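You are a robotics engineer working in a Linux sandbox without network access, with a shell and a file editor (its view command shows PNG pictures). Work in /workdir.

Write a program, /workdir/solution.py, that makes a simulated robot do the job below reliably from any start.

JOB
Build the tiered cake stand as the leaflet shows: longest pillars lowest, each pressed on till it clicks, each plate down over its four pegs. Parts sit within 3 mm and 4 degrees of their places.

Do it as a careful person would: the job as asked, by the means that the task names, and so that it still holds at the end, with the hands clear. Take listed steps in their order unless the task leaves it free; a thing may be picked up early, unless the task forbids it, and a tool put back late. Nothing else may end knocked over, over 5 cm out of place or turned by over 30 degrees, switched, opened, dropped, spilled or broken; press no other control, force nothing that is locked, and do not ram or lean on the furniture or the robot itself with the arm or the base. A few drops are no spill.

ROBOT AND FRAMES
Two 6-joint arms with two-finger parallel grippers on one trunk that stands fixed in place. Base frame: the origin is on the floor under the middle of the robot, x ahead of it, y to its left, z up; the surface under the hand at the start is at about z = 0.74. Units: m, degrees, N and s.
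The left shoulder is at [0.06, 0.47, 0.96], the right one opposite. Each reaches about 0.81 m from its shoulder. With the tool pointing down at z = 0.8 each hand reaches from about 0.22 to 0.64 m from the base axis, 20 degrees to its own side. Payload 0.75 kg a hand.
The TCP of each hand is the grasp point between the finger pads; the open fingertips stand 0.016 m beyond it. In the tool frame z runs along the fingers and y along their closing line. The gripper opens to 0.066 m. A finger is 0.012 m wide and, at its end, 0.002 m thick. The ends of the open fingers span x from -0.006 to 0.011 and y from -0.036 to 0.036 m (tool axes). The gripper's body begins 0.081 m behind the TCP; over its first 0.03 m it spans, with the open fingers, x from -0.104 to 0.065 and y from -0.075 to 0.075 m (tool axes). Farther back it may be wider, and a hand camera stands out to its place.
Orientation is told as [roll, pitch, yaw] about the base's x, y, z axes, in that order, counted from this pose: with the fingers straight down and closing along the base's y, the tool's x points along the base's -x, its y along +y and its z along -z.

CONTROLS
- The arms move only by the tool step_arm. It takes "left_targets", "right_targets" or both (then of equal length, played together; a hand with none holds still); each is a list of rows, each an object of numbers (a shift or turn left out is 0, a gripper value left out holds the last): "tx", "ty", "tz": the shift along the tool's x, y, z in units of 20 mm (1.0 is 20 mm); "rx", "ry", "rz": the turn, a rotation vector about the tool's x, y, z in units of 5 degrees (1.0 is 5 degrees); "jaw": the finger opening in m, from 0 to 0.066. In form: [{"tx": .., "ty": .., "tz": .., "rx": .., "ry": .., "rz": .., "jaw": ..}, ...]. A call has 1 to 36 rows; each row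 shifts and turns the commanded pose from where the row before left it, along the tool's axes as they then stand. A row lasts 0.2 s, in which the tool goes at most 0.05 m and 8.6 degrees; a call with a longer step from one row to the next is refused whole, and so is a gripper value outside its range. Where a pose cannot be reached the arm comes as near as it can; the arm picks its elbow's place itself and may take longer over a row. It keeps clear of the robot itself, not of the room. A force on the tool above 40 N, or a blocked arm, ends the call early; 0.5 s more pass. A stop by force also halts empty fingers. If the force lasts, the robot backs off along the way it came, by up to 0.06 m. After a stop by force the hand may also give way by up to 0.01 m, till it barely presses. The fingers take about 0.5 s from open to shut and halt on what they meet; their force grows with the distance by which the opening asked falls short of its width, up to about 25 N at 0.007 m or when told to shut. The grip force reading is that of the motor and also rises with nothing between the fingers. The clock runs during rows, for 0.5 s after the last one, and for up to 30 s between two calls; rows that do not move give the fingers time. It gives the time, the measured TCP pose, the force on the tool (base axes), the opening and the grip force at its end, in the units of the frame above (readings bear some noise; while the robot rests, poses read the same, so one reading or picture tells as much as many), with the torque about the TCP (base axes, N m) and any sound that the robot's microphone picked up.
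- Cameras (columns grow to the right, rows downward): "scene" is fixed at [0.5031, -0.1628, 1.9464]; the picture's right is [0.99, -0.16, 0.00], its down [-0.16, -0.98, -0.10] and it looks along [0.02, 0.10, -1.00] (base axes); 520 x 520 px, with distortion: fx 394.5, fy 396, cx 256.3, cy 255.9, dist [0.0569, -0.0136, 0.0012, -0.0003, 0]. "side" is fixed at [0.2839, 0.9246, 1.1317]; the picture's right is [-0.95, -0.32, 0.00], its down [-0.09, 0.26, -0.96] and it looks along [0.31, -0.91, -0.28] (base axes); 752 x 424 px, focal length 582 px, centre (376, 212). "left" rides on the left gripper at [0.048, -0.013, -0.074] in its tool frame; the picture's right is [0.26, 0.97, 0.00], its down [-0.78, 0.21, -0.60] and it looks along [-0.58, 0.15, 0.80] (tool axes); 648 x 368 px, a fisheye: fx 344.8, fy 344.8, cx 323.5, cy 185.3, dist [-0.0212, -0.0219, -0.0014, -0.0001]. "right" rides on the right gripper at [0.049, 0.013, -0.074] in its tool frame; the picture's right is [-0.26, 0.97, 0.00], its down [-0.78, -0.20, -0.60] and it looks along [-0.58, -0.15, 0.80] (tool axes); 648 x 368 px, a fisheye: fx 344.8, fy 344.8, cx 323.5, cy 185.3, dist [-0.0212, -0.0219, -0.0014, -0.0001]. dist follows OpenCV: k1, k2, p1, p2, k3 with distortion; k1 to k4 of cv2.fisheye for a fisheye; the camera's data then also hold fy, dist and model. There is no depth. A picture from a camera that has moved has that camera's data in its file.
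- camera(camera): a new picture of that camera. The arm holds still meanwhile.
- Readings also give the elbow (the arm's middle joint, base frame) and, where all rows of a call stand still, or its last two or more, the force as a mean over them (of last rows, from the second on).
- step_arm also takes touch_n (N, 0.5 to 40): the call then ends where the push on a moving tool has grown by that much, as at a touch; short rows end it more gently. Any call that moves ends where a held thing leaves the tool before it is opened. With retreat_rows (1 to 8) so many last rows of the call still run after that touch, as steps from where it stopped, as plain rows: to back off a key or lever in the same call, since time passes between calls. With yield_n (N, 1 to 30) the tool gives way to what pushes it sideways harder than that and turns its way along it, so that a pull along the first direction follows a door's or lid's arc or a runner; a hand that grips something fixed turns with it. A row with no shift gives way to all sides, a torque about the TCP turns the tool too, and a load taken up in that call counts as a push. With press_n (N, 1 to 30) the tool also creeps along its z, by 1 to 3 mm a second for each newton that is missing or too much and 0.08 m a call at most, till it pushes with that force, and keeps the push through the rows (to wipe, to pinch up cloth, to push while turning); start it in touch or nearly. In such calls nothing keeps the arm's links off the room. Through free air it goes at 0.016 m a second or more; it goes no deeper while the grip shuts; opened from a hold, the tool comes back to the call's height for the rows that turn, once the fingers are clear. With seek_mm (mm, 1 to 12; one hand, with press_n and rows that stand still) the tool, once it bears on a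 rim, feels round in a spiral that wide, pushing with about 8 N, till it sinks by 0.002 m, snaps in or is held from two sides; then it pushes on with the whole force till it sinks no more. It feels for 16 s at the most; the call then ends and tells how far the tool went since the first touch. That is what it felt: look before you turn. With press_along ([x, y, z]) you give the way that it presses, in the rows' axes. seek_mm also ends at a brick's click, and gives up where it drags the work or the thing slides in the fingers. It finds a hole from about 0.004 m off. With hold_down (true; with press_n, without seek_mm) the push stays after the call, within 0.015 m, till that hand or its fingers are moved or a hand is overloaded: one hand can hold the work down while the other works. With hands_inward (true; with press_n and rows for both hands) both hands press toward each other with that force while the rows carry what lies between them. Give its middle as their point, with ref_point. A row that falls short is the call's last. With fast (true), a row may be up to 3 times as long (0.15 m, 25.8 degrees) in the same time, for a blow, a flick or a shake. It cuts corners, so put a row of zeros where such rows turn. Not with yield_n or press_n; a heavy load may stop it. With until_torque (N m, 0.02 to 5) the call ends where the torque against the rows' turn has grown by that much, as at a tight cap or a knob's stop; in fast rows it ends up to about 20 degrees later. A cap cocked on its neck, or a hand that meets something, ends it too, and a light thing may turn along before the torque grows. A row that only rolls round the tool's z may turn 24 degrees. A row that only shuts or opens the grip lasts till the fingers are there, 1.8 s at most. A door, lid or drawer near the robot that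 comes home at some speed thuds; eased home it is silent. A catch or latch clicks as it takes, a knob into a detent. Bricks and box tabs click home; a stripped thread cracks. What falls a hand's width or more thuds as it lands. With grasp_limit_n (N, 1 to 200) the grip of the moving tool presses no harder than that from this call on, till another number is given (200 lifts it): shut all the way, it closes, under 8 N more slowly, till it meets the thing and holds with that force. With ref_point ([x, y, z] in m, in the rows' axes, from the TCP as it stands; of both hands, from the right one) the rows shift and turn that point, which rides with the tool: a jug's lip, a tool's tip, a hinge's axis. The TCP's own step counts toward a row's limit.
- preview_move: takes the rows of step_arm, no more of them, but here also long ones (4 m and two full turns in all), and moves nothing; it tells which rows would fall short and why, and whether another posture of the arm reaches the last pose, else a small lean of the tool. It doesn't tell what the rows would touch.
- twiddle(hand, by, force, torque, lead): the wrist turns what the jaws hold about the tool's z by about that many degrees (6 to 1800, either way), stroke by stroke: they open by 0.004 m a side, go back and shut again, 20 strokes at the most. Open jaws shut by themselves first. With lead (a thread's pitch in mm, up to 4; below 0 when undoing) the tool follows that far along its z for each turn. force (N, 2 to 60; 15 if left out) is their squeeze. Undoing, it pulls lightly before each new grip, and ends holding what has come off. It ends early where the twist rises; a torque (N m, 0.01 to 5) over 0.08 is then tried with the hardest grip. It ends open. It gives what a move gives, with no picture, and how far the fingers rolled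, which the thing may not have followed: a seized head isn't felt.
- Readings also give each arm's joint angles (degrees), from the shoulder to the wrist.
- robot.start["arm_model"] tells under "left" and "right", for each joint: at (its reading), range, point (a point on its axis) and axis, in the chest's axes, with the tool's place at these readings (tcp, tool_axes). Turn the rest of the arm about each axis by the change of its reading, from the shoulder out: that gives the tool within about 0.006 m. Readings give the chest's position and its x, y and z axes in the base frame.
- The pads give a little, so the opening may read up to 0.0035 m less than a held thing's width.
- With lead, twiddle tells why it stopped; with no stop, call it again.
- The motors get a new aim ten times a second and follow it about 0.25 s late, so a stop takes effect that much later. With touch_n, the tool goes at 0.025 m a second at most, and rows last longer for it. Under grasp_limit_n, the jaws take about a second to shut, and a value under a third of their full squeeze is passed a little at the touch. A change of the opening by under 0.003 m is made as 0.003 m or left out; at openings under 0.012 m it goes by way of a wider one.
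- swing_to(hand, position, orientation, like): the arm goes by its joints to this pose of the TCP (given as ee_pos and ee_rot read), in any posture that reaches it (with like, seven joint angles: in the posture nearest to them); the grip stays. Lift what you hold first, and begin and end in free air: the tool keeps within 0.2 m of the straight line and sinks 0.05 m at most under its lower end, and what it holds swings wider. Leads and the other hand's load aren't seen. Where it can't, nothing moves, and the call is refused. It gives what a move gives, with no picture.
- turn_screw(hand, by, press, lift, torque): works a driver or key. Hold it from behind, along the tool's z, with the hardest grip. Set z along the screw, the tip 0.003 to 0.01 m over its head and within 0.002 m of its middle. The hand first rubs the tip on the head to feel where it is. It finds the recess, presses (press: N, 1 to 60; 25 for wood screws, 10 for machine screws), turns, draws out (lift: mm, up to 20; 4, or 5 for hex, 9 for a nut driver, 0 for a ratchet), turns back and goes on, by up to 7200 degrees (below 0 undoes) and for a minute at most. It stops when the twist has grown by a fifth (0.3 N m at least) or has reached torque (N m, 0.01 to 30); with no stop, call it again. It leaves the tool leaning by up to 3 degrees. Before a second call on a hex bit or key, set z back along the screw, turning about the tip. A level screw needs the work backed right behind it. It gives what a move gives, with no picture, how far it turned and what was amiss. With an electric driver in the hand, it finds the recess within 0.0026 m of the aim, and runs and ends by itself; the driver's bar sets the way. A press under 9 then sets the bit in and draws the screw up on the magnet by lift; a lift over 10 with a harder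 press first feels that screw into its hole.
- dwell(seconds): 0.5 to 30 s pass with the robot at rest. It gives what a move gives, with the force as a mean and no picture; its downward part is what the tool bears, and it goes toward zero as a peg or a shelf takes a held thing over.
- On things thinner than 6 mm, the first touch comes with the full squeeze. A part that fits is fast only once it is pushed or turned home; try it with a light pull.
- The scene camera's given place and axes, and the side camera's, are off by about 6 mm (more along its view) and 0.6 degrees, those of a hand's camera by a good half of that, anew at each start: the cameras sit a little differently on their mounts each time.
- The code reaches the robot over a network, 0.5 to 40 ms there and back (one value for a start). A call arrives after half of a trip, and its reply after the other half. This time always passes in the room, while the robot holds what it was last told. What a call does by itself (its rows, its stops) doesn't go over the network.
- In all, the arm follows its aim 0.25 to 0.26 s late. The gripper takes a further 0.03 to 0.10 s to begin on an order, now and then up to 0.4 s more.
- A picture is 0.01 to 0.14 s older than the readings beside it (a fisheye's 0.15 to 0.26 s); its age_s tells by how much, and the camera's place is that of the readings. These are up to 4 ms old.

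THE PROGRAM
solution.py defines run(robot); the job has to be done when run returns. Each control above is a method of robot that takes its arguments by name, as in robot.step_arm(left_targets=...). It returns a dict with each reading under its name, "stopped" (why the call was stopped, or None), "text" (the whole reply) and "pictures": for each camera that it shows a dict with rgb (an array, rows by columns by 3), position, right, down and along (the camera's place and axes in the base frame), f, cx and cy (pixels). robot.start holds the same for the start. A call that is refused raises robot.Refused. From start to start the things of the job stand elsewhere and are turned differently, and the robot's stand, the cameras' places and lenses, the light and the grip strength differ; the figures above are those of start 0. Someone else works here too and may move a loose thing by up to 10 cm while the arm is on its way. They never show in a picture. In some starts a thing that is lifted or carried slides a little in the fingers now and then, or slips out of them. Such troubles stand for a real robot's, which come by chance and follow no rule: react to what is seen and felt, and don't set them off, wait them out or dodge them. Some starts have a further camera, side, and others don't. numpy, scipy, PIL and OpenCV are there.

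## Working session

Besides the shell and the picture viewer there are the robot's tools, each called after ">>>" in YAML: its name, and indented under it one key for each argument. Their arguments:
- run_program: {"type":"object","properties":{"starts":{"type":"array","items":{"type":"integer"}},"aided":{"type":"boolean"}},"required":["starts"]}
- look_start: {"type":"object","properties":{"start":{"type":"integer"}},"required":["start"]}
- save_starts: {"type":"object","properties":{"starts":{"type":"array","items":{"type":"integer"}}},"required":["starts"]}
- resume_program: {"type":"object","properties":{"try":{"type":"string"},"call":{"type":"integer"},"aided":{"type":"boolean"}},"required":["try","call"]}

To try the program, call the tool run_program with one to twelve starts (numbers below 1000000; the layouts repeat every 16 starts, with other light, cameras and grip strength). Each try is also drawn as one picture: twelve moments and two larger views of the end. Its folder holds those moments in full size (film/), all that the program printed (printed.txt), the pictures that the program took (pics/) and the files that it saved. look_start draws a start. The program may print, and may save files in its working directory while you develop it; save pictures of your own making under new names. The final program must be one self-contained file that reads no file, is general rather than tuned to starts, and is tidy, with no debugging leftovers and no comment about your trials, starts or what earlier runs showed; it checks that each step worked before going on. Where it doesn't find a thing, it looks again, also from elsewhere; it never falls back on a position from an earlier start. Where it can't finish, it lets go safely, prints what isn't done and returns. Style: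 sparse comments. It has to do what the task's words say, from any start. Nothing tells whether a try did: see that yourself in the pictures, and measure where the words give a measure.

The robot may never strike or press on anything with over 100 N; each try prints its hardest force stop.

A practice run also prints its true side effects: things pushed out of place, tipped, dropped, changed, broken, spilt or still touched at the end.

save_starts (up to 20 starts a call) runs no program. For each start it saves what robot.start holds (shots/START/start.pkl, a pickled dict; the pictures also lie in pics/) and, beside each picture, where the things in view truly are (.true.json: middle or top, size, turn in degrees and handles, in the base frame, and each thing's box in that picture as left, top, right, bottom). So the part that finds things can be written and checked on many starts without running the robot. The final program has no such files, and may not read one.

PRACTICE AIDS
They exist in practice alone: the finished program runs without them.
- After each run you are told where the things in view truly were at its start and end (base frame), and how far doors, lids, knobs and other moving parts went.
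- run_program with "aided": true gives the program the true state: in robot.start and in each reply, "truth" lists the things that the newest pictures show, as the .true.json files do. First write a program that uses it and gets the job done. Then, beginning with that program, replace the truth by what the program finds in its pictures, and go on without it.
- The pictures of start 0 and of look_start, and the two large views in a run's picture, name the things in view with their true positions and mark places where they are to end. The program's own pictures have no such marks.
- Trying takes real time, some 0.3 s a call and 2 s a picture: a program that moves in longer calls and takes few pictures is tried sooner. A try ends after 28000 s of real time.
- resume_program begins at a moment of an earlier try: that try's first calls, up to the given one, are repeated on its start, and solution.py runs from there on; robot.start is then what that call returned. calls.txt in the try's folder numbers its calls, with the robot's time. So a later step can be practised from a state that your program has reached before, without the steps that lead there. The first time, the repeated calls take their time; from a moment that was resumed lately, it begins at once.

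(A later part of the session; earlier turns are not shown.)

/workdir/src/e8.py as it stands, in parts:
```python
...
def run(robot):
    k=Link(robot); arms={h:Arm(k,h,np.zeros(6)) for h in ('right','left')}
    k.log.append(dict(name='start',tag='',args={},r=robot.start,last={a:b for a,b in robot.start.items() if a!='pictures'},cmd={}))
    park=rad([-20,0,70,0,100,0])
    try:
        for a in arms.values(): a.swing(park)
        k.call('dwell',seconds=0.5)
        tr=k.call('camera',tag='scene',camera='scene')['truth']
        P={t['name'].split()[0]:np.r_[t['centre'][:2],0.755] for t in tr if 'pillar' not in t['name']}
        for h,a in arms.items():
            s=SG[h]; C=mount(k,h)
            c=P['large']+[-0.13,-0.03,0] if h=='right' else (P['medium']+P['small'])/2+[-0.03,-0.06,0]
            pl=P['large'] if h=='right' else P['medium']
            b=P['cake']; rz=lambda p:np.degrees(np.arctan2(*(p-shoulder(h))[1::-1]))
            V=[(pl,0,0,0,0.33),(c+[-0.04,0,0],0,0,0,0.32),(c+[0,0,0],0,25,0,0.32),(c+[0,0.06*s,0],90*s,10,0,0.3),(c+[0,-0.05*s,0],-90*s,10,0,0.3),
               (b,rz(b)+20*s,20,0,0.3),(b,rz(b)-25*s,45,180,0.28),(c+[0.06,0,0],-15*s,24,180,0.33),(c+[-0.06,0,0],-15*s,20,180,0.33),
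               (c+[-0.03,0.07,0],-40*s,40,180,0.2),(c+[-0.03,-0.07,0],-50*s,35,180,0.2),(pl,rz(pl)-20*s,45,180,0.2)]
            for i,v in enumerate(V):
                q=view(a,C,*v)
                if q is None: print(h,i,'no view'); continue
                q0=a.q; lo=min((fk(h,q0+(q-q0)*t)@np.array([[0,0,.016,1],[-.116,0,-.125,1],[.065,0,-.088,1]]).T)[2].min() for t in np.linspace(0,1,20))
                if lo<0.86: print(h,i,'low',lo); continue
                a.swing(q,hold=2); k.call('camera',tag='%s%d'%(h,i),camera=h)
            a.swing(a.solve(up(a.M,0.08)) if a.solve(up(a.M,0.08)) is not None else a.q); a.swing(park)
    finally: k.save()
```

>>> run_program:
  starts: [16,17,18,19,20,21,22,23]
  aided: true

```text
start 16: the program ran to its end; ended at 79 s after 42 calls; force stops 0; side effects: none; picture: runs/011_start16/film.png
truly, at the start (base frame, m): cake stand base middle [0.552, -0.077, 0.754], turned -91.0 degrees; large cake plate middle [0.595, -0.361, 0.759], turned -87.0 degrees; medium cake plate middle [0.631, 0.215, 0.759], turned -88.0 degrees; small cake plate middle [0.463, 0.299, 0.77], turned -84.0 degrees; long pillar middle [0.446, -0.278, 0.76], turned -123.0 degrees; long pillar middle [0.462, -0.337, 0.789], turned -87.0 degrees; long pillar middle [0.465, -0.397, 0.789], turned -87.0 degrees; long pillar middle [0.525, -0.535, 0.752], turned -4.0 degrees; medium pillar middle [0.404, -0.28, 0.782], turned -87.0 degrees; medium pillar middle [0.407, -0.34, 0.782], turned -87.0 degrees; medium pillar middle [0.471, -0.479, 0.76], turned 162.0 degrees; medium pillar middle [0.407, -0.444, 0.761], turned 27.0 degrees; short pillar middle [0.462, 0.19, 0.76], turned 91.0 degrees; short pillar middle [0.563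, 0.092, 0.757], turned -97.0 degrees; short pillar middle [0.347, 0.2, 0.752], turned -6.0 degrees; short pillar middle [0.392, 0.074, 0.752], turned -138.0 degrees
truly, at the end (base frame, m): cake stand base middle [0.552, -0.077, 0.754], turned -91.0 degrees; large cake plate middle [0.595, -0.361, 0.759], turned -87.0 degrees; medium cake plate middle [0.631, 0.215, 0.759], turned -88.0 degrees; small cake plate middle [0.463, 0.299, 0.77], turned -84.0 degrees; long pillar middle [0.446, -0.278, 0.76], turned -123.0 degrees; long pillar middle [0.462, -0.337, 0.789], turned -87.0 degrees; long pillar middle [0.465, -0.397, 0.789], turned -87.0 degrees; long pillar middle [0.525, -0.535, 0.752], turned -4.0 degrees; medium pillar middle [0.404, -0.28, 0.782], turned -87.0 degrees; medium pillar middle [0.407, -0.34, 0.782], turned -87.0 degrees; medium pillar middle [0.471, -0.479, 0.76], turned 162.0 degrees; medium pillar middle [0.407, -0.444, 0.761], turned 27.0 degrees; short pillar middle [0.462, 0.19, 0.76], turned 91.0 degrees; short pillar middle [0.563, 0.092, 0.757], turned -97.0 degrees; short pillar middle [0.347, 0.2, 0.752], turned -6.0 degrees; short pillar middle [0.392, 0.074, 0.752], turned -138.0 degrees
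right 9 low 0.8455312988739221
right 10 low 0.8480243519349976
right 11 low 0.8423492479641234
left 4 no view
left 9 low 0.8453285020720391
left 10 low 0.8479182620950446
left 11 low 0.8420512876064251

start 17: the program ran to its end; ended at 85 s after 44 calls; force stops 0; side effects: none; picture: runs/011_start17/film.png
truly, at the start (base frame, m): cake stand base middle [0.472, -0.048, 0.754], turned -88.0 degrees; large cake plate middle [0.495, -0.325, 0.759], turned -90.0 degrees; medium cake plate middle [0.538, 0.324, 0.759], turned -89.0 degrees; small cake plate middle [0.375, 0.386, 0.77], turned -89.0 degrees; long pillar middle [0.353, -0.223, 0.76], turned -87.0 degrees; long pillar middle [0.386, -0.481, 0.752], turned 6.0 degrees; long pillar middle [0.33, -0.411, 0.76], turned 46.0 degrees; long pillar middle [0.364, -0.415, 0.789], turned -90.0 degrees; medium pillar middle [0.355, -0.337, 0.76], turned 121.0 degrees; medium pillar middle [0.308, -0.295, 0.782], turned -90.0 degrees; medium pillar middle [0.308, -0.355, 0.782], turned -90.0 degrees; medium pillar middle [0.31, -0.481, 0.752], turned -14.0 degrees; short pillar middle [0.407, 0.278, 0.775], turned -89.0 degrees; short pillar middle [0.416, 0.171, 0.757], turned -84.0 degrees; short pillar middle [0.356, 0.277, 0.76], turned -33.0 degrees; short pillar middle [0.306, 0.163, 0.752], turned -127.0 degrees
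truly, at the end (base frame, m): cake stand base middle [0.472, -0.048, 0.754], turned -88.0 degrees; large cake plate middle [0.495, -0.325, 0.759], turned -90.0 degrees; medium cake plate middle [0.538, 0.324, 0.759], turned -89.0 degrees; small cake plate middle [0.375, 0.386, 0.77], turned -89.0 degrees; long pillar middle [0.353, -0.223, 0.76], turned -87.0 degrees; long pillar middle [0.386, -0.481, 0.752], turned 6.0 degrees; long pillar middle [0.33, -0.411, 0.76], turned 46.0 degrees; long pillar middle [0.364, -0.415, 0.789], turned -90.0 degrees; medium pillar middle [0.355, -0.337, 0.76], turned 121.0 degrees; medium pillar middle [0.308, -0.295, 0.782], turned -90.0 degrees; medium pillar middle [0.308, -0.355, 0.782], turned -90.0 degrees; medium pillar middle [0.31, -0.481, 0.752], turned -14.0 degrees; short pillar middle [0.407, 0.278, 0.775], turned -89.0 degrees; short pillar middle [0.416, 0.171, 0.757], turned -84.0 degrees; short pillar middle [0.356, 0.277, 0.76], turned -33.0 degrees; short pillar middle [0.306, 0.163, 0.752], turned -127.0 degrees
right 9 low 0.8457850562670763
right 10 low 0.8482820350019418
right 11 low 0.8425971484365027
left 9 low 0.8464997384736297
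left 10 low 0.848957654964628
left 11 low 0.8433454537237947

start 18: the program ran to its end; ended at 87 s after 44 calls; force stops 0; side effects: none; picture: runs/011_start18/film.png
truly, at the start (base frame, m): cake stand base middle [0.59, 0.023, 0.754], turned -86.0 degrees; large cake plate middle [0.645, -0.275, 0.759], turned -90.0 degrees; medium cake plate middle [0.665, 0.314, 0.759], turned -89.0 degrees; small cake plate middle [0.502, 0.377, 0.77], turned -89.0 degrees; long pillar middle [0.514, -0.185, 0.789], turned -90.0 degrees; long pillar middle [0.514, -0.245, 0.789], turned -90.0 degrees; long pillar middle [0.54, -0.451, 0.752], turned -103.0 degrees; long pillar middle [0.488, -0.426, 0.757], turned -150.0 degrees; medium pillar middle [0.458, -0.185, 0.782], turned -90.0 degrees; medium pillar middle [0.518, -0.357, 0.76], turned 63.0 degrees; medium pillar middle [0.517, -0.305, 0.76], turned 41.0 degrees; medium pillar middle [0.458, -0.365, 0.782], turned -90.0 degrees; short pillar middle [0.507, 0.28, 0.76], turned 26.0 degrees; short pillar middle [0.572, 0.226, 0.76], turned 60.0 degrees; short pillar middle [0.657, 0.423, 0.76], turned 57.0 degrees; short pillar middle [0.492, 0.213, 0.76], turned -24.0 degrees
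truly, at the end (base frame, m): cake stand base middle [0.59, 0.023, 0.754], turned -86.0 degrees; large cake plate middle [0.645, -0.275, 0.759], turned -90.0 degrees; medium cake plate middle [0.665, 0.314, 0.759], turned -89.0 degrees; small cake plate middle [0.502, 0.377, 0.77], turned -89.0 degrees; long pillar middle [0.514, -0.185, 0.789], turned -90.0 degrees; long pillar middle [0.514, -0.245, 0.789], turned -90.0 degrees; long pillar middle [0.54, -0.451, 0.752], turned -103.0 degrees; long pillar middle [0.488, -0.426, 0.757], turned -150.0 degrees; medium pillar middle [0.458, -0.185, 0.782], turned -90.0 degrees; medium pillar middle [0.518, -0.357, 0.76], turned 63.0 degrees; medium pillar middle [0.517, -0.305, 0.76], turned 41.0 degrees; medium pillar middle [0.458, -0.365, 0.782], turned -90.0 degrees; short pillar middle [0.507, 0.28, 0.76], turned 26.0 degrees; short pillar middle [0.572, 0.226, 0.76], turned 60.0 degrees; short pillar middle [0.657, 0.423, 0.76], turned 57.0 degrees; short pillar middle [0.492, 0.213, 0.76], turned -24.0 degrees
right 9 low 0.8460980068263673
right 10 low 0.8485504603276077
right 11 low 0.8429522424866976
left 9 low 0.8462489395139297
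left 10 low 0.8487009887164453
left 11 low 0.8431024307840973

start 19: the program ran to its end; ended at 85 s after 44 calls; force stops 0; side effects: none; picture: runs/011_start19/film.png
truly, at the start (base frame, m): cake stand base middle [0.466, 0.03, 0.754], turned -108.0 degrees; large cake plate middle [0.545, -0.275, 0.759], turned -90.0 degrees; medium cake plate middle [0.582, 0.362, 0.759], turned -85.0 degrees; small cake plate middle [0.414, 0.413, 0.77], turned -85.0 degrees; long pillar middle [0.414, -0.185, 0.789], turned -90.0 degrees; long pillar middle [0.414, -0.245, 0.789], turned -90.0 degrees; long pillar middle [0.414, -0.305, 0.789], turned -90.0 degrees; long pillar middle [0.356, -0.342, 0.76], turned -103.0 degrees; medium pillar middle [0.358, -0.185, 0.782], turned -90.0 degrees; medium pillar middle [0.347, -0.294, 0.76], turned -87.0 degrees; medium pillar middle [0.437, -0.434, 0.752], turned 13.0 degrees; medium pillar middle [0.344, -0.483, 0.752], turned 64.0 degrees; short pillar middle [0.454, 0.308, 0.775], turned -85.0 degrees; short pillar middle [0.451, 0.23, 0.76], turned 0.0 degrees; short pillar middle [0.501, 0.461, 0.76], turned 3.0 degrees; short pillar middle [0.382, 0.292, 0.76], turned -78.0 degrees
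truly, at the end (base frame, m): cake stand base middle [0.466, 0.03, 0.754], turned -108.0 degrees; large cake plate middle [0.545, -0.275, 0.759], turned -90.0 degrees; medium cake plate middle [0.582, 0.362, 0.759], turned -85.0 degrees; small cake plate middle [0.414, 0.413, 0.77], turned -85.0 degrees; long pillar middle [0.414, -0.185, 0.789], turned -90.0 degrees; long pillar middle [0.414, -0.245, 0.789], turned -90.0 degrees; long pillar middle [0.414, -0.305, 0.789], turned -90.0 degrees; long pillar middle [0.356, -0.342, 0.76], turned -103.0 degrees; medium pillar middle [0.358, -0.185, 0.782], turned -90.0 degrees; medium pillar middle [0.347, -0.294, 0.76], turned -87.0 degrees; medium pillar middle [0.437, -0.434, 0.752], turned 13.0 degrees; medium pillar middle [0.344, -0.483, 0.752], turned 64.0 degrees; short pillar middle [0.454, 0.308, 0.775], turned -85.0 degrees; short pillar middle [0.451, 0.23, 0.76], turned 0.0 degrees; short pillar middle [0.501, 0.461, 0.76], turned 3.0 degrees; short pillar middle [0.382, 0.292, 0.76], turned -78.0 degrees
right 9 low 0.845617736141236
right 10 low 0.8481538890831819
right 11 low 0.8423919275107706
left 9 low 0.8453114263063426
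left 10 low 0.8479233191794642
left 11 low 0.8420122089474995

start 20: the program ran to its end; ended at 86 s after 44 calls; force stops 0; side effects: none; picture: runs/011_start20/film.png
truly, at the start (base frame, m): cake stand base middle [0.495, 0.023, 0.754], turned -91.0 degrees; large cake plate middle [0.545, -0.275, 0.759], turned -90.0 degrees; medium cake plate middle [0.566, 0.318, 0.759], turned -92.0 degrees; small cake plate middle [0.407, 0.39, 0.77], turned -92.0 degrees; long pillar middle [0.419, -0.197, 0.76], turned 93.0 degrees; long pillar middle [0.414, -0.245, 0.789], turned -90.0 degrees; long pillar middle [0.348, -0.256, 0.76], turned -113.0 degrees; long pillar middle [0.477, -0.422, 0.758], turned -168.0 degrees; medium pillar middle [0.358, -0.185, 0.782], turned -90.0 degrees; medium pillar middle [0.372, -0.321, 0.76], turned -19.0 degrees; medium pillar middle [0.404, -0.426, 0.752], turned -96.0 degrees; medium pillar middle [0.375, -0.368, 0.76], turned 80.0 degrees; short pillar middle [0.375, 0.22, 0.76], turned -125.0 degrees; short pillar middle [0.431, 0.223, 0.775], turned -92.0 degrees; short pillar middle [0.407, 0.278, 0.76], turned -35.0 degrees; short pillar middle [0.309, 0.25, 0.752], turned -176.0 degrees
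truly, at the end (base frame, m): cake stand base middle [0.495, 0.023, 0.754], turned -91.0 degrees; large cake plate middle [0.545, -0.275, 0.759], turned -90.0 degrees; medium cake plate middle [0.566, 0.318, 0.759], turned -92.0 degrees; small cake plate middle [0.407, 0.39, 0.77], turned -92.0 degrees; long pillar middle [0.419, -0.197, 0.76], turned 93.0 degrees; long pillar middle [0.414, -0.245, 0.789], turned -90.0 degrees; long pillar middle [0.348, -0.256, 0.76], turned -113.0 degrees; long pillar middle [0.477, -0.422, 0.758], turned -168.0 degrees; medium pillar middle [0.358, -0.185, 0.782], turned -90.0 degrees; medium pillar middle [0.372, -0.321, 0.76], turned -19.0 degrees; medium pillar middle [0.404, -0.426, 0.752], turned -96.0 degrees; medium pillar middle [0.375, -0.368, 0.76], turned 80.0 degrees; short pillar middle [0.375, 0.22, 0.76], turned -125.0 degrees; short pillar middle [0.431, 0.223, 0.775], turned -92.0 degrees; short pillar middle [0.407, 0.278, 0.76], turned -35.0 degrees; short pillar middle [0.309, 0.25, 0.752], turned -176.0 degrees
right 9 low 0.845535795837389
right 10 low 0.8480014895844916
right 11 low 0.8423810700169564
left 9 low 0.8469180386078963
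left 10 low 0.8493558515170412
left 11 low 0.8437806739233165

start 21: the program ran to its end; ended at 84 s after 44 calls; force stops 0; side effects: none; picture: runs/011_start21/film.png
truly, at the start (base frame, m): cake stand base middle [0.472, -0.005, 0.754], turned -95.0 degrees; large cake plate middle [0.487, -0.308, 0.759], turned -87.0 degrees; medium cake plate middle [0.506, 0.312, 0.759], turned -91.0 degrees; small cake plate middle [0.346, 0.382, 0.77], turned -91.0 degrees; long pillar middle [0.351, -0.226, 0.789], turned -87.0 degrees; long pillar middle [0.354, -0.286, 0.789], turned -87.0 degrees; long pillar middle [0.387, -0.465, 0.757], turned -23.0 degrees; long pillar middle [0.312, -0.239, 0.76], turned 26.0 degrees; medium pillar middle [0.362, -0.343, 0.76], turned -33.0 degrees; medium pillar middle [0.298, -0.289, 0.782], turned -87.0 degrees; medium pillar middle [0.293, -0.358, 0.76], turned -175.0 degrees; medium pillar middle [0.309, -0.44, 0.76], turned -178.0 degrees; short pillar middle [0.357, 0.291, 0.76], turned 33.0 degrees; short pillar middle [0.469, 0.126, 0.752], turned -86.0 degrees; short pillar middle [0.313, 0.28, 0.76], turned 24.0 degrees; short pillar middle [0.312, 0.217, 0.775], turned -91.0 degrees
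truly, at the end (base frame, m): cake stand base middle [0.472, -0.005, 0.754], turned -95.0 degrees; large cake plate middle [0.487, -0.308, 0.759], turned -87.0 degrees; medium cake plate middle [0.506, 0.312, 0.759], turned -91.0 degrees; small cake plate middle [0.346, 0.382, 0.77], turned -91.0 degrees; long pillar middle [0.351, -0.226, 0.789], turned -87.0 degrees; long pillar middle [0.354, -0.286, 0.789], turned -87.0 degrees; long pillar middle [0.387, -0.465, 0.757], turned -23.0 degrees; long pillar middle [0.312, -0.239, 0.76], turned 26.0 degrees; medium pillar middle [0.362, -0.343, 0.76], turned -33.0 degrees; medium pillar middle [0.298, -0.289, 0.782], turned -87.0 degrees; medium pillar middle [0.293, -0.358, 0.76], turned -175.0 degrees; medium pillar middle [0.309, -0.44, 0.76], turned -178.0 degrees; short pillar middle [0.357, 0.291, 0.76], turned 33.0 degrees; short pillar middle [0.469, 0.126, 0.752], turned -86.0 degrees; short pillar middle [0.313, 0.28, 0.76], turned 24.0 degrees; short pillar middle [0.312, 0.217, 0.775], turned -91.0 degrees
right 9 low 0.8457214210458661
right 10 low 0.8481855665377492
right 11 low 0.8425668307607324
left 9 low 0.845238336671396
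left 10 low 0.8478248529984096
left 11 low 0.841965052114916

start 22: the program ran to its end; ended at 77 s after 42 calls; force stops 0; side effects: none; picture: runs/011_start22/film.png
truly, at the start (base frame, m): cake stand base middle [0.579, -0.028, 0.754], turned -99.0 degrees; large cake plate middle [0.642, -0.32, 0.759], turned -91.0 degrees; medium cake plate middle [0.676, 0.289, 0.759], turned -89.0 degrees; small cake plate middle [0.512, 0.351, 0.77], turned -89.0 degrees; long pillar middle [0.512, -0.229, 0.789], turned -91.0 degrees; long pillar middle [0.512, -0.289, 0.789], turned -91.0 degrees; long pillar middle [0.494, -0.405, 0.76], turned 29.0 degrees; long pillar middle [0.467, -0.468, 0.757], turned -157.0 degrees; medium pillar middle [0.456, -0.228, 0.782], turned -91.0 degrees; medium pillar middle [0.456, -0.288, 0.782], turned -91.0 degrees; medium pillar middle [0.47, -0.333, 0.76], turned 39.0 degrees; medium pillar middle [0.454, -0.408, 0.782], turned -91.0 degrees; short pillar middle [0.557, 0.249, 0.76], turned 110.0 degrees; short pillar middle [0.546, 0.186, 0.775], turned -89.0 degrees; short pillar middle [0.478, 0.183, 0.76], turned -82.0 degrees; short pillar middle [0.603, 0.402, 0.76], turned -82.0 degrees
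truly, at the end (base frame, m): cake stand base middle [0.579, -0.028, 0.754], turned -99.0 degrees; large cake plate middle [0.642, -0.32, 0.759], turned -91.0 degrees; medium cake plate middle [0.676, 0.289, 0.759], turned -89.0 degrees; small cake plate middle [0.512, 0.351, 0.77], turned -89.0 degrees; long pillar middle [0.512, -0.229, 0.789], turned -91.0 degrees; long pillar middle [0.512, -0.289, 0.789], turned -91.0 degrees; long pillar middle [0.494, -0.405, 0.76], turned 29.0 degrees; long pillar middle [0.467, -0.468, 0.757], turned -157.0 degrees; medium pillar middle [0.456, -0.228, 0.782], turned -91.0 degrees; medium pillar middle [0.456, -0.288, 0.782], turned -91.0 degrees; medium pillar middle [0.47, -0.333, 0.76], turned 39.0 degrees; medium pillar middle [0.454, -0.408, 0.782], turned -91.0 degrees; short pillar middle [0.557, 0.249, 0.76], turned 110.0 degrees; short pillar middle [0.546, 0.186, 0.775], turned -89.0 degrees; short pillar middle [0.478, 0.183, 0.76], turned -82.0 degrees; short pillar middle [0.603, 0.402, 0.76], turned -82.0 degrees
right 9 low 0.8456353976011093
right 10 low 0.8481146448856303
right 11 low 0.8424663602136947
left 4 no view
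left 9 low 0.8459919222476124
left 10 low 0.8485146981121059
left 11 low 0.84277664291239

start 23: the program ran to its end; ended at 87 s after 44 calls; force stops 0; side effects: none; picture: runs/011_start23/film.png
truly, at the start (base frame, m): cake stand base middle [0.574, 0.021, 0.754], turned -93.0 degrees; large cake plate middle [0.596, -0.266, 0.759], turned -87.0 degrees; medium cake plate middle [0.613, 0.335, 0.759], turned -91.0 degrees; small cake plate middle [0.452, 0.403, 0.77], turned -91.0 degrees; long pillar middle [0.46, -0.183, 0.789], turned -87.0 degrees; long pillar middle [0.411, -0.186, 0.76], turned -4.0 degrees; long pillar middle [0.467, -0.303, 0.789], turned -87.0 degrees; long pillar middle [0.423, -0.302, 0.76], turned -61.0 degrees; medium pillar middle [0.435, -0.381, 0.76], turned -44.0 degrees; medium pillar middle [0.408, -0.246, 0.782], turned -87.0 degrees; medium pillar middle [0.508, -0.443, 0.752], turned -57.0 degrees; medium pillar middle [0.427, -0.454, 0.752], turned -48.0 degrees; short pillar middle [0.48, 0.295, 0.775], turned -91.0 degrees; short pillar middle [0.537, 0.219, 0.761], turned 91.0 degrees; short pillar middle [0.371, 0.205, 0.758], turned 155.0 degrees; short pillar middle [0.42, 0.237, 0.775], turned -91.0 degrees
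truly, at the end (base frame, m): cake stand base middle [0.574, 0.021, 0.754], turned -93.0 degrees; large cake plate middle [0.596, -0.266, 0.759], turned -87.0 degrees; medium cake plate middle [0.613, 0.335, 0.759], turned -91.0 degrees; small cake plate middle [0.452, 0.403, 0.77], turned -91.0 degrees; long pillar middle [0.46, -0.183, 0.789], turned -87.0 degrees; long pillar middle [0.411, -0.186, 0.76], turned -4.0 degrees; long pillar middle [0.467, -0.303, 0.789], turned -87.0 degrees; long pillar middle [0.423, -0.302, 0.76], turned -61.0 degrees; medium pillar middle [0.435, -0.381, 0.76], turned -44.0 degrees; medium pillar middle [0.408, -0.246, 0.782], turned -87.0 degrees; medium pillar middle [0.508, -0.443, 0.752], turned -57.0 degrees; medium pillar middle [0.427, -0.454, 0.752], turned -48.0 degrees; short pillar middle [0.48, 0.295, 0.775], turned -91.0 degrees; short pillar middle [0.537, 0.219, 0.761], turned 91.0 degrees; short pillar middle [0.371, 0.205, 0.758], turned 155.0 degrees; short pillar middle [0.42, 0.237, 0.775], turned -91.0 degrees
right 9 low 0.8455947856631898
right 10 low 0.8480237231049397
right 11 low 0.8424763671999163
left 9 low 0.84633845750517
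left 10 low 0.8487699634150799
left 11 low 0.8432118107819772
```

```bash
cd /workdir; sed -i 's/180,0.2)/180,0.235)/g; s/if lo<0.86: print(h,i,.low.,lo); continue/if lo<0.855: continue/' src/e8.py; cat src/kin.py src/exp2.py src/e8.py > solution.py
```

```text
(no output)
```

>>> run_program:
  starts: [24,25,26,27,28,29,30,31]
  aided: true

```text
start 24: the program ran to its end; ended at 93 s after 54 calls; force stops 0; side effects: none; picture: runs/012_start24/film.png
truly, at the start (base frame, m): cake stand base middle [0.503, -0.073, 0.754], turned 103.0 degrees; large cake plate middle [0.645, -0.375, 0.759], turned -90.0 degrees; medium cake plate middle [0.681, 0.233, 0.759], turned -87.0 degrees; small cake plate middle [0.516, 0.291, 0.77], turned -87.0 degrees; long pillar middle [0.514, -0.285, 0.789], turned -90.0 degrees; long pillar middle [0.452, -0.272, 0.76], turned -114.0 degrees; long pillar middle [0.504, -0.416, 0.76], turned 58.0 degrees; long pillar middle [0.514, -0.465, 0.789], turned -90.0 degrees; medium pillar middle [0.494, -0.524, 0.757], turned -18.0 degrees; medium pillar middle [0.439, -0.346, 0.76], turned -131.0 degrees; medium pillar middle [0.583, -0.525, 0.757], turned -161.0 degrees; medium pillar middle [0.458, -0.465, 0.782], turned -90.0 degrees; short pillar middle [0.551, 0.185, 0.775], turned -87.0 degrees; short pillar middle [0.603, 0.146, 0.76], turned -121.0 degrees; short pillar middle [0.491, 0.182, 0.775], turned -87.0 degrees; short pillar middle [0.64, 0.34, 0.76], turned -166.0 degrees
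truly, at the end (base frame, m): cake stand base middle [0.503, -0.073, 0.754], turned 103.0 degrees; large cake plate middle [0.645, -0.375, 0.759], turned -90.0 degrees; medium cake plate middle [0.681, 0.233, 0.759], turned -87.0 degrees; small cake plate middle [0.516, 0.291, 0.77], turned -87.0 degrees; long pillar middle [0.514, -0.285, 0.789], turned -90.0 degrees; long pillar middle [0.452, -0.272, 0.76], turned -114.0 degrees; long pillar middle [0.504, -0.416, 0.76], turned 58.0 degrees; long pillar middle [0.514, -0.465, 0.789], turned -90.0 degrees; medium pillar middle [0.494, -0.524, 0.757], turned -18.0 degrees; medium pillar middle [0.439, -0.346, 0.76], turned -131.0 degrees; medium pillar middle [0.583, -0.525, 0.757], turned -161.0 degrees; medium pillar middle [0.458, -0.465, 0.782], turned -90.0 degrees; short pillar middle [0.551, 0.185, 0.775], turned -87.0 degrees; short pillar middle [0.603, 0.146, 0.76], turned -121.0 degrees; short pillar middle [0.491, 0.182, 0.775], turned -87.0 degrees; short pillar middle [0.64, 0.34, 0.76], turned -166.0 degrees
left 4 no view

start 25: the program ran to its end; ended at 102 s after 56 calls; force stops 0; side effects: none; picture: runs/012_start25/film.png
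truly, at the start (base frame, m): cake stand base middle [0.513, -0.032, 0.754], turned -89.0 degrees; large cake plate middle [0.55, -0.341, 0.759], turned -100.0 degrees; medium cake plate middle [0.58, 0.275, 0.759], turned -92.0 degrees; small cake plate middle [0.42, 0.346, 0.77], turned -92.0 degrees; long pillar middle [0.436, -0.23, 0.789], turned -100.0 degrees; long pillar middle [0.426, -0.289, 0.789], turned -100.0 degrees; long pillar middle [0.416, -0.348, 0.789], turned -100.0 degrees; long pillar middle [0.406, -0.408, 0.789], turned -100.0 degrees; medium pillar middle [0.38, -0.221, 0.782], turned -100.0 degrees; medium pillar middle [0.37, -0.28, 0.782], turned -100.0 degrees; medium pillar middle [0.351, -0.358, 0.76], turned -20.0 degrees; medium pillar middle [0.351, -0.398, 0.782], turned -100.0 degrees; short pillar middle [0.394, 0.262, 0.76], turned -122.0 degrees; short pillar middle [0.468, 0.216, 0.76], turned -100.0 degrees; short pillar middle [0.392, 0.13, 0.756], turned -134.0 degrees; short pillar middle [0.335, 0.169, 0.757], turned 133.0 degrees
truly, at the end (base frame, m): cake stand base middle [0.513, -0.032, 0.754], turned -89.0 degrees; large cake plate middle [0.55, -0.341, 0.759], turned -100.0 degrees; medium cake plate middle [0.58, 0.275, 0.759], turned -92.0 degrees; small cake plate middle [0.42, 0.346, 0.77], turned -92.0 degrees; long pillar middle [0.436, -0.23, 0.789], turned -100.0 degrees; long pillar middle [0.426, -0.289, 0.789], turned -100.0 degrees; long pillar middle [0.416, -0.348, 0.789], turned -100.0 degrees; long pillar middle [0.406, -0.408, 0.789], turned -100.0 degrees; medium pillar middle [0.38, -0.221, 0.782], turned -100.0 degrees; medium pillar middle [0.37, -0.28, 0.782], turned -100.0 degrees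; medium pillar middle [0.351, -0.358, 0.76], turned -20.0 degrees; medium pillar middle [0.351, -0.398, 0.782], turned -100.0 degrees; short pillar middle [0.394, 0.262, 0.76], turned -122.0 degrees; short pillar middle [0.468, 0.216, 0.76], turned -100.0 degrees; short pillar middle [0.392, 0.13, 0.756], turned -134.0 degrees; short pillar middle [0.335, 0.169, 0.757], turned 133.0 degrees

start 26: the program ran to its end; ended at 94 s after 54 calls; force stops 0; side effects: none; picture: runs/012_start26/film.png
truly, at the start (base frame, m): cake stand base middle [0.607, -0.067, 0.754], turned -92.0 degrees; large cake plate middle [0.695, -0.375, 0.759], turned -90.0 degrees; medium cake plate middle [0.714, 0.269, 0.759], turned -83.0 degrees; small cake plate middle [0.546, 0.316, 0.77], turned -83.0 degrees; long pillar middle [0.564, -0.285, 0.789], turned -90.0 degrees; long pillar middle [0.57, -0.527, 0.757], turned -31.0 degrees; long pillar middle [0.564, -0.405, 0.789], turned -90.0 degrees; long pillar middle [0.632, -0.545, 0.752], turned -58.0 degrees; medium pillar middle [0.508, -0.285, 0.782], turned -90.0 degrees; medium pillar middle [0.522, -0.352, 0.76], turned 75.0 degrees; medium pillar middle [0.516, -0.462, 0.76], turned 95.0 degrees; medium pillar middle [0.496, -0.578, 0.752], turned 57.0 degrees; short pillar middle [0.588, 0.212, 0.775], turned -83.0 degrees; short pillar middle [0.646, 0.112, 0.756], turned -28.0 degrees; short pillar middle [0.525, 0.171, 0.76], turned -109.0 degrees; short pillar middle [0.631, 0.355, 0.76], turned -117.0 degrees
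truly, at the end (base frame, m): cake stand base middle [0.607, -0.067, 0.754], turned -92.0 degrees; large cake plate middle [0.695, -0.375, 0.759], turned -90.0 degrees; medium cake plate middle [0.714, 0.269, 0.759], turned -83.0 degrees; small cake plate middle [0.546, 0.316, 0.77], turned -83.0 degrees; long pillar middle [0.564, -0.285, 0.789], turned -90.0 degrees; long pillar middle [0.57, -0.527, 0.757], turned -31.0 degrees; long pillar middle [0.564, -0.405, 0.789], turned -90.0 degrees; long pillar middle [0.632, -0.545, 0.752], turned -58.0 degrees; medium pillar middle [0.508, -0.285, 0.782], turned -90.0 degrees; medium pillar middle [0.522, -0.352, 0.76], turned 75.0 degrees; medium pillar middle [0.516, -0.462, 0.76], turned 95.0 degrees; medium pillar middle [0.496, -0.578, 0.752], turned 57.0 degrees; short pillar middle [0.588, 0.212, 0.775], turned -83.0 degrees; short pillar middle [0.646, 0.112, 0.756], turned -28.0 degrees; short pillar middle [0.525, 0.171, 0.76], turned -109.0 degrees; short pillar middle [0.631, 0.355, 0.76], turned -117.0 degrees
left 4 no view

start 27: the program ran to its end; ended at 101 s after 56 calls; force stops 0; side effects: none; picture: runs/012_start27/film.png
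truly, at the start (base frame, m): cake stand base middle [0.524, 0.043, 0.754], turned 80.0 degrees; large cake plate middle [0.597, -0.272, 0.759], turned -90.0 degrees; medium cake plate middle [0.612, 0.359, 0.759], turned -88.0 degrees; small cake plate middle [0.448, 0.42, 0.77], turned -88.0 degrees; long pillar middle [0.458, -0.221, 0.76], turned -158.0 degrees; long pillar middle [0.402, -0.37, 0.76], turned 170.0 degrees; long pillar middle [0.467, -0.303, 0.789], turned -90.0 degrees; long pillar middle [0.467, -0.363, 0.789], turned -90.0 degrees; medium pillar middle [0.41, -0.183, 0.782], turned -90.0 degrees; medium pillar middle [0.41, -0.243, 0.782], turned -90.0 degrees; medium pillar middle [0.409, -0.32, 0.76], turned -64.0 degrees; medium pillar middle [0.484, -0.444, 0.752], turned -131.0 degrees; short pillar middle [0.481, 0.313, 0.775], turned -88.0 degrees; short pillar middle [0.483, 0.255, 0.775], turned -88.0 degrees; short pillar middle [0.421, 0.311, 0.775], turned -88.0 degrees; short pillar middle [0.413, 0.242, 0.76], turned -155.0 degrees
truly, at the end (base frame, m): cake stand base middle [0.524, 0.043, 0.754], turned 80.0 degrees; large cake plate middle [0.597, -0.272, 0.759], turned -90.0 degrees; medium cake plate middle [0.612, 0.359, 0.759], turned -88.0 degrees; small cake plate middle [0.448, 0.42, 0.77], turned -88.0 degrees; long pillar middle [0.458, -0.221, 0.76], turned -158.0 degrees; long pillar middle [0.402, -0.37, 0.76], turned 170.0 degrees; long pillar middle [0.467, -0.303, 0.789], turned -90.0 degrees; long pillar middle [0.467, -0.363, 0.789], turned -90.0 degrees; medium pillar middle [0.41, -0.183, 0.782], turned -90.0 degrees; medium pillar middle [0.41, -0.243, 0.782], turned -90.0 degrees; medium pillar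 middle [0.409, -0.32, 0.76], turned -64.0 degrees; medium pillar middle [0.484, -0.444, 0.752], turned -131.0 degrees; short pillar middle [0.481, 0.313, 0.775], turned -88.0 degrees; short pillar middle [0.483, 0.255, 0.775], turned -88.0 degrees; short pillar middle [0.421, 0.311, 0.775], turned -88.0 degrees; short pillar middle [0.413, 0.242, 0.76], turned -155.0 degrees

start 28: the program ran to its end; ended at 101 s after 56 calls; force stops 0; side effects: none; picture: runs/012_start28/film.png
truly, at the start (base frame, m): cake stand base middle [0.538, -0.005, 0.754], turned -89.0 degrees; large cake plate middle [0.595, -0.325, 0.759], turned -90.0 degrees; medium cake plate middle [0.608, 0.305, 0.759], turned -85.0 degrees; small cake plate middle [0.44, 0.356, 0.77], turned -85.0 degrees; long pillar middle [0.474, -0.481, 0.757], turned -169.0 degrees; long pillar middle [0.462, -0.234, 0.76], turned 32.0 degrees; long pillar middle [0.464, -0.355, 0.789], turned -90.0 degrees; long pillar middle [0.464, -0.415, 0.789], turned -90.0 degrees; medium pillar middle [0.408, -0.235, 0.782], turned -90.0 degrees; medium pillar middle [0.43, -0.328, 0.76], turned 11.0 degrees; medium pillar middle [0.398, -0.481, 0.752], turned -89.0 degrees; medium pillar middle [0.415, -0.428, 0.76], turned -58.0 degrees; short pillar middle [0.494, 0.269, 0.76], turned 1.0 degrees; short pillar middle [0.499, 0.225, 0.76], turned 136.0 degrees; short pillar middle [0.365, 0.259, 0.757], turned -139.0 degrees; short pillar middle [0.412, 0.205, 0.76], turned -150.0 degrees
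truly, at the end (base frame, m): cake stand base middle [0.538, -0.005, 0.754], turned -89.0 degrees; large cake plate middle [0.595, -0.325, 0.759], turned -90.0 degrees; medium cake plate middle [0.608, 0.305, 0.759], turned -85.0 degrees; small cake plate middle [0.44, 0.356, 0.77], turned -85.0 degrees; long pillar middle [0.474, -0.481, 0.757], turned -169.0 degrees; long pillar middle [0.462, -0.234, 0.76], turned 32.0 degrees; long pillar middle [0.464, -0.355, 0.789], turned -90.0 degrees; long pillar middle [0.464, -0.415, 0.789], turned -90.0 degrees; medium pillar middle [0.408, -0.235, 0.782], turned -90.0 degrees; medium pillar middle [0.43, -0.328, 0.76], turned 11.0 degrees; medium pillar middle [0.398, -0.481, 0.752], turned -89.0 degrees; medium pillar middle [0.415, -0.428, 0.76], turned -58.0 degrees; short pillar middle [0.494, 0.269, 0.76], turned 1.0 degrees; short pillar middle [0.499, 0.225, 0.76], turned 136.0 degrees; short pillar middle [0.365, 0.259, 0.757], turned -139.0 degrees; short pillar middle [0.412, 0.205, 0.76], turned -150.0 degrees

start 29: the program ran to its end; ended at 92 s after 54 calls; force stops 0; side effects: none; picture: runs/012_start29/film.png
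truly, at the start (base frame, m): cake stand base middle [0.63, -0.084, 0.754], turned -1.0 degrees; large cake plate middle [0.695, -0.382, 0.759], turned -93.0 degrees; medium cake plate middle [0.714, 0.227, 0.759], turned -93.0 degrees; small cake plate middle [0.556, 0.301, 0.77], turned -93.0 degrees; long pillar middle [0.556, -0.321, 0.76], turned -105.0 degrees; long pillar middle [0.565, -0.53, 0.757], turned -19.0 degrees; long pillar middle [0.562, -0.404, 0.789], turned -93.0 degrees; long pillar middle [0.559, -0.464, 0.789], turned -93.0 degrees; medium pillar middle [0.514, -0.281, 0.782], turned -93.0 degrees; medium pillar middle [0.501, -0.481, 0.76], turned 70.0 degrees; medium pillar middle [0.612, -0.532, 0.756], turned -144.0 degrees; medium pillar middle [0.516, -0.427, 0.76], turned -84.0 degrees; short pillar middle [0.58, 0.191, 0.775], turned -93.0 degrees; short pillar middle [0.617, 0.118, 0.761], turned 91.0 degrees; short pillar middle [0.531, 0.179, 0.76], turned 13.0 degrees; short pillar middle [0.517, 0.136, 0.775], turned -93.0 degrees
truly, at the end (base frame, m): cake stand base middle [0.63, -0.084, 0.754], turned -1.0 degrees; large cake plate middle [0.695, -0.382, 0.759], turned -93.0 degrees; medium cake plate middle [0.714, 0.227, 0.759], turned -93.0 degrees; small cake plate middle [0.556, 0.301, 0.77], turned -93.0 degrees; long pillar middle [0.556, -0.321, 0.76], turned -105.0 degrees; long pillar middle [0.565, -0.53, 0.757], turned -19.0 degrees; long pillar middle [0.562, -0.404, 0.789], turned -93.0 degrees; long pillar middle [0.559, -0.464, 0.789], turned -93.0 degrees; medium pillar middle [0.514, -0.281, 0.782], turned -93.0 degrees; medium pillar middle [0.501, -0.481, 0.76], turned 70.0 degrees; medium pillar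 middle [0.612, -0.532, 0.756], turned -144.0 degrees; medium pillar middle [0.516, -0.427, 0.76], turned -84.0 degrees; short pillar middle [0.58, 0.191, 0.775], turned -93.0 degrees; short pillar middle [0.617, 0.118, 0.761], turned 91.0 degrees; short pillar middle [0.531, 0.179, 0.76], turned 13.0 degrees; short pillar middle [0.517, 0.136, 0.775], turned -93.0 degrees
left 4 no view

start 30: the program ran to its end; ended at 102 s after 56 calls; force stops 0; side effects: none; picture: runs/012_start30/film.png
truly, at the start (base frame, m): cake stand base middle [0.478, 0.049, 0.754], turned 1.0 degrees; large cake plate middle [0.553, -0.27, 0.759], turned -90.0 degrees; medium cake plate middle [0.579, 0.337, 0.759], turned -92.0 degrees; small cake plate middle [0.42, 0.41, 0.77], turned -92.0 degrees; long pillar middle [0.423, -0.18, 0.789], turned -90.0 degrees; long pillar middle [0.422, -0.24, 0.789], turned -90.0 degrees; long pillar middle [0.382, -0.438, 0.752], turned -99.0 degrees; long pillar middle [0.439, -0.416, 0.757], turned -3.0 degrees; medium pillar middle [0.367, -0.18, 0.782], turned -90.0 degrees; medium pillar middle [0.366, -0.24, 0.782], turned -90.0 degrees; medium pillar middle [0.366, -0.3, 0.782], turned -90.0 degrees; medium pillar middle [0.385, -0.37, 0.76], turned 105.0 degrees; short pillar middle [0.372, 0.312, 0.76], turned -138.0 degrees; short pillar middle [0.47, 0.249, 0.76], turned 86.0 degrees; short pillar middle [0.55, 0.456, 0.76], turned 179.0 degrees; short pillar middle [0.327, 0.214, 0.752], turned 92.0 degrees
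truly, at the end (base frame, m): cake stand base middle [0.478, 0.049, 0.754], turned 1.0 degrees; large cake plate middle [0.553, -0.27, 0.759], turned -90.0 degrees; medium cake plate middle [0.579, 0.337, 0.759], turned -92.0 degrees; small cake plate middle [0.42, 0.41, 0.77], turned -92.0 degrees; long pillar middle [0.423, -0.18, 0.789], turned -90.0 degrees; long pillar middle [0.422, -0.24, 0.789], turned -90.0 degrees; long pillar middle [0.382, -0.438, 0.752], turned -99.0 degrees; long pillar middle [0.439, -0.416, 0.757], turned -3.0 degrees; medium pillar middle [0.367, -0.18, 0.782], turned -90.0 degrees; medium pillar middle [0.366, -0.24, 0.782], turned -90.0 degrees; medium pillar middle [0.366, -0.3, 0.782], turned -90.0 degrees; medium pillar middle [0.385, -0.37, 0.76], turned 105.0 degrees; short pillar middle [0.372, 0.312, 0.76], turned -138.0 degrees; short pillar middle [0.47, 0.249, 0.76], turned 86.0 degrees; short pillar middle [0.55, 0.456, 0.76], turned 179.0 degrees; short pillar middle [0.327, 0.214, 0.752], turned 92.0 degrees

start 31: the program ran to its end; ended at 100 s after 56 calls; force stops 0; side effects: none; picture: runs/012_start31/film.png
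truly, at the start (base frame, m): cake stand base middle [0.507, -0.049, 0.754], turned -96.0 degrees; large cake plate middle [0.549, -0.359, 0.759], turned -93.0 degrees; medium cake plate middle [0.57, 0.259, 0.759], turned -86.0 degrees; small cake plate middle [0.404, 0.314, 0.77], turned -86.0 degrees; long pillar middle [0.414, -0.245, 0.76], turned 67.0 degrees; long pillar middle [0.419, -0.323, 0.789], turned -93.0 degrees; long pillar middle [0.417, -0.383, 0.789], turned -93.0 degrees; long pillar middle [0.42, -0.425, 0.76], turned 50.0 degrees; medium pillar middle [0.373, -0.274, 0.76], turned 0.0 degrees; medium pillar middle [0.364, -0.32, 0.782], turned -93.0 degrees; medium pillar middle [0.35, -0.372, 0.76], turned 110.0 degrees; medium pillar middle [0.358, -0.44, 0.782], turned -93.0 degrees; short pillar middle [0.315, 0.11, 0.752], turned -175.0 degrees; short pillar middle [0.445, 0.15, 0.775], turned -86.0 degrees; short pillar middle [0.381, 0.205, 0.775], turned -86.0 degrees; short pillar middle [0.389, 0.135, 0.76], turned -42.0 degrees
truly, at the end (base frame, m): cake stand base middle [0.507, -0.049, 0.754], turned -96.0 degrees; large cake plate middle [0.549, -0.359, 0.759], turned -93.0 degrees; medium cake plate middle [0.57, 0.259, 0.759], turned -86.0 degrees; small cake plate middle [0.404, 0.314, 0.77], turned -86.0 degrees; long pillar middle [0.414, -0.245, 0.76], turned 67.0 degrees; long pillar middle [0.419, -0.323, 0.789], turned -93.0 degrees; long pillar middle [0.417, -0.383, 0.789], turned -93.0 degrees; long pillar middle [0.42, -0.425, 0.76], turned 50.0 degrees; medium pillar middle [0.373, -0.274, 0.76], turned 0.0 degrees; medium pillar middle [0.364, -0.32, 0.782], turned -93.0 degrees; medium pillar middle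 [0.35, -0.372, 0.76], turned 110.0 degrees; medium pillar middle [0.358, -0.44, 0.782], turned -93.0 degrees; short pillar middle [0.315, 0.11, 0.752], turned -175.0 degrees; short pillar middle [0.445, 0.15, 0.775], turned -86.0 degrees; short pillar middle [0.381, 0.205, 0.775], turned -86.0 degrees; short pillar middle [0.389, 0.135, 0.76], turned -42.0 degrees
```

```bash
cd /workdir; python3 -c "
import pickle,glob,cv2,numpy as np
ims=[]
for s in range(16,32):
    L=pickle.load(open(glob.glob('runs/*_start%d/log.pkl'%s)[0],'rb'))
    for l in L:
        if l['tag'] in ('right1','left2'):
            ims.append(cv2.resize(list(l['r']['pictures'].values())[0]['rgb'][...,::-1],(432,245),interpolation=cv2.INTER_AREA))
print(len(ims))
cv2.imwrite('v/a.png',np.vstack([np.hstack(ims[i:i+4]) for i in range(0,32,4)]))
"
```

```text
32
```

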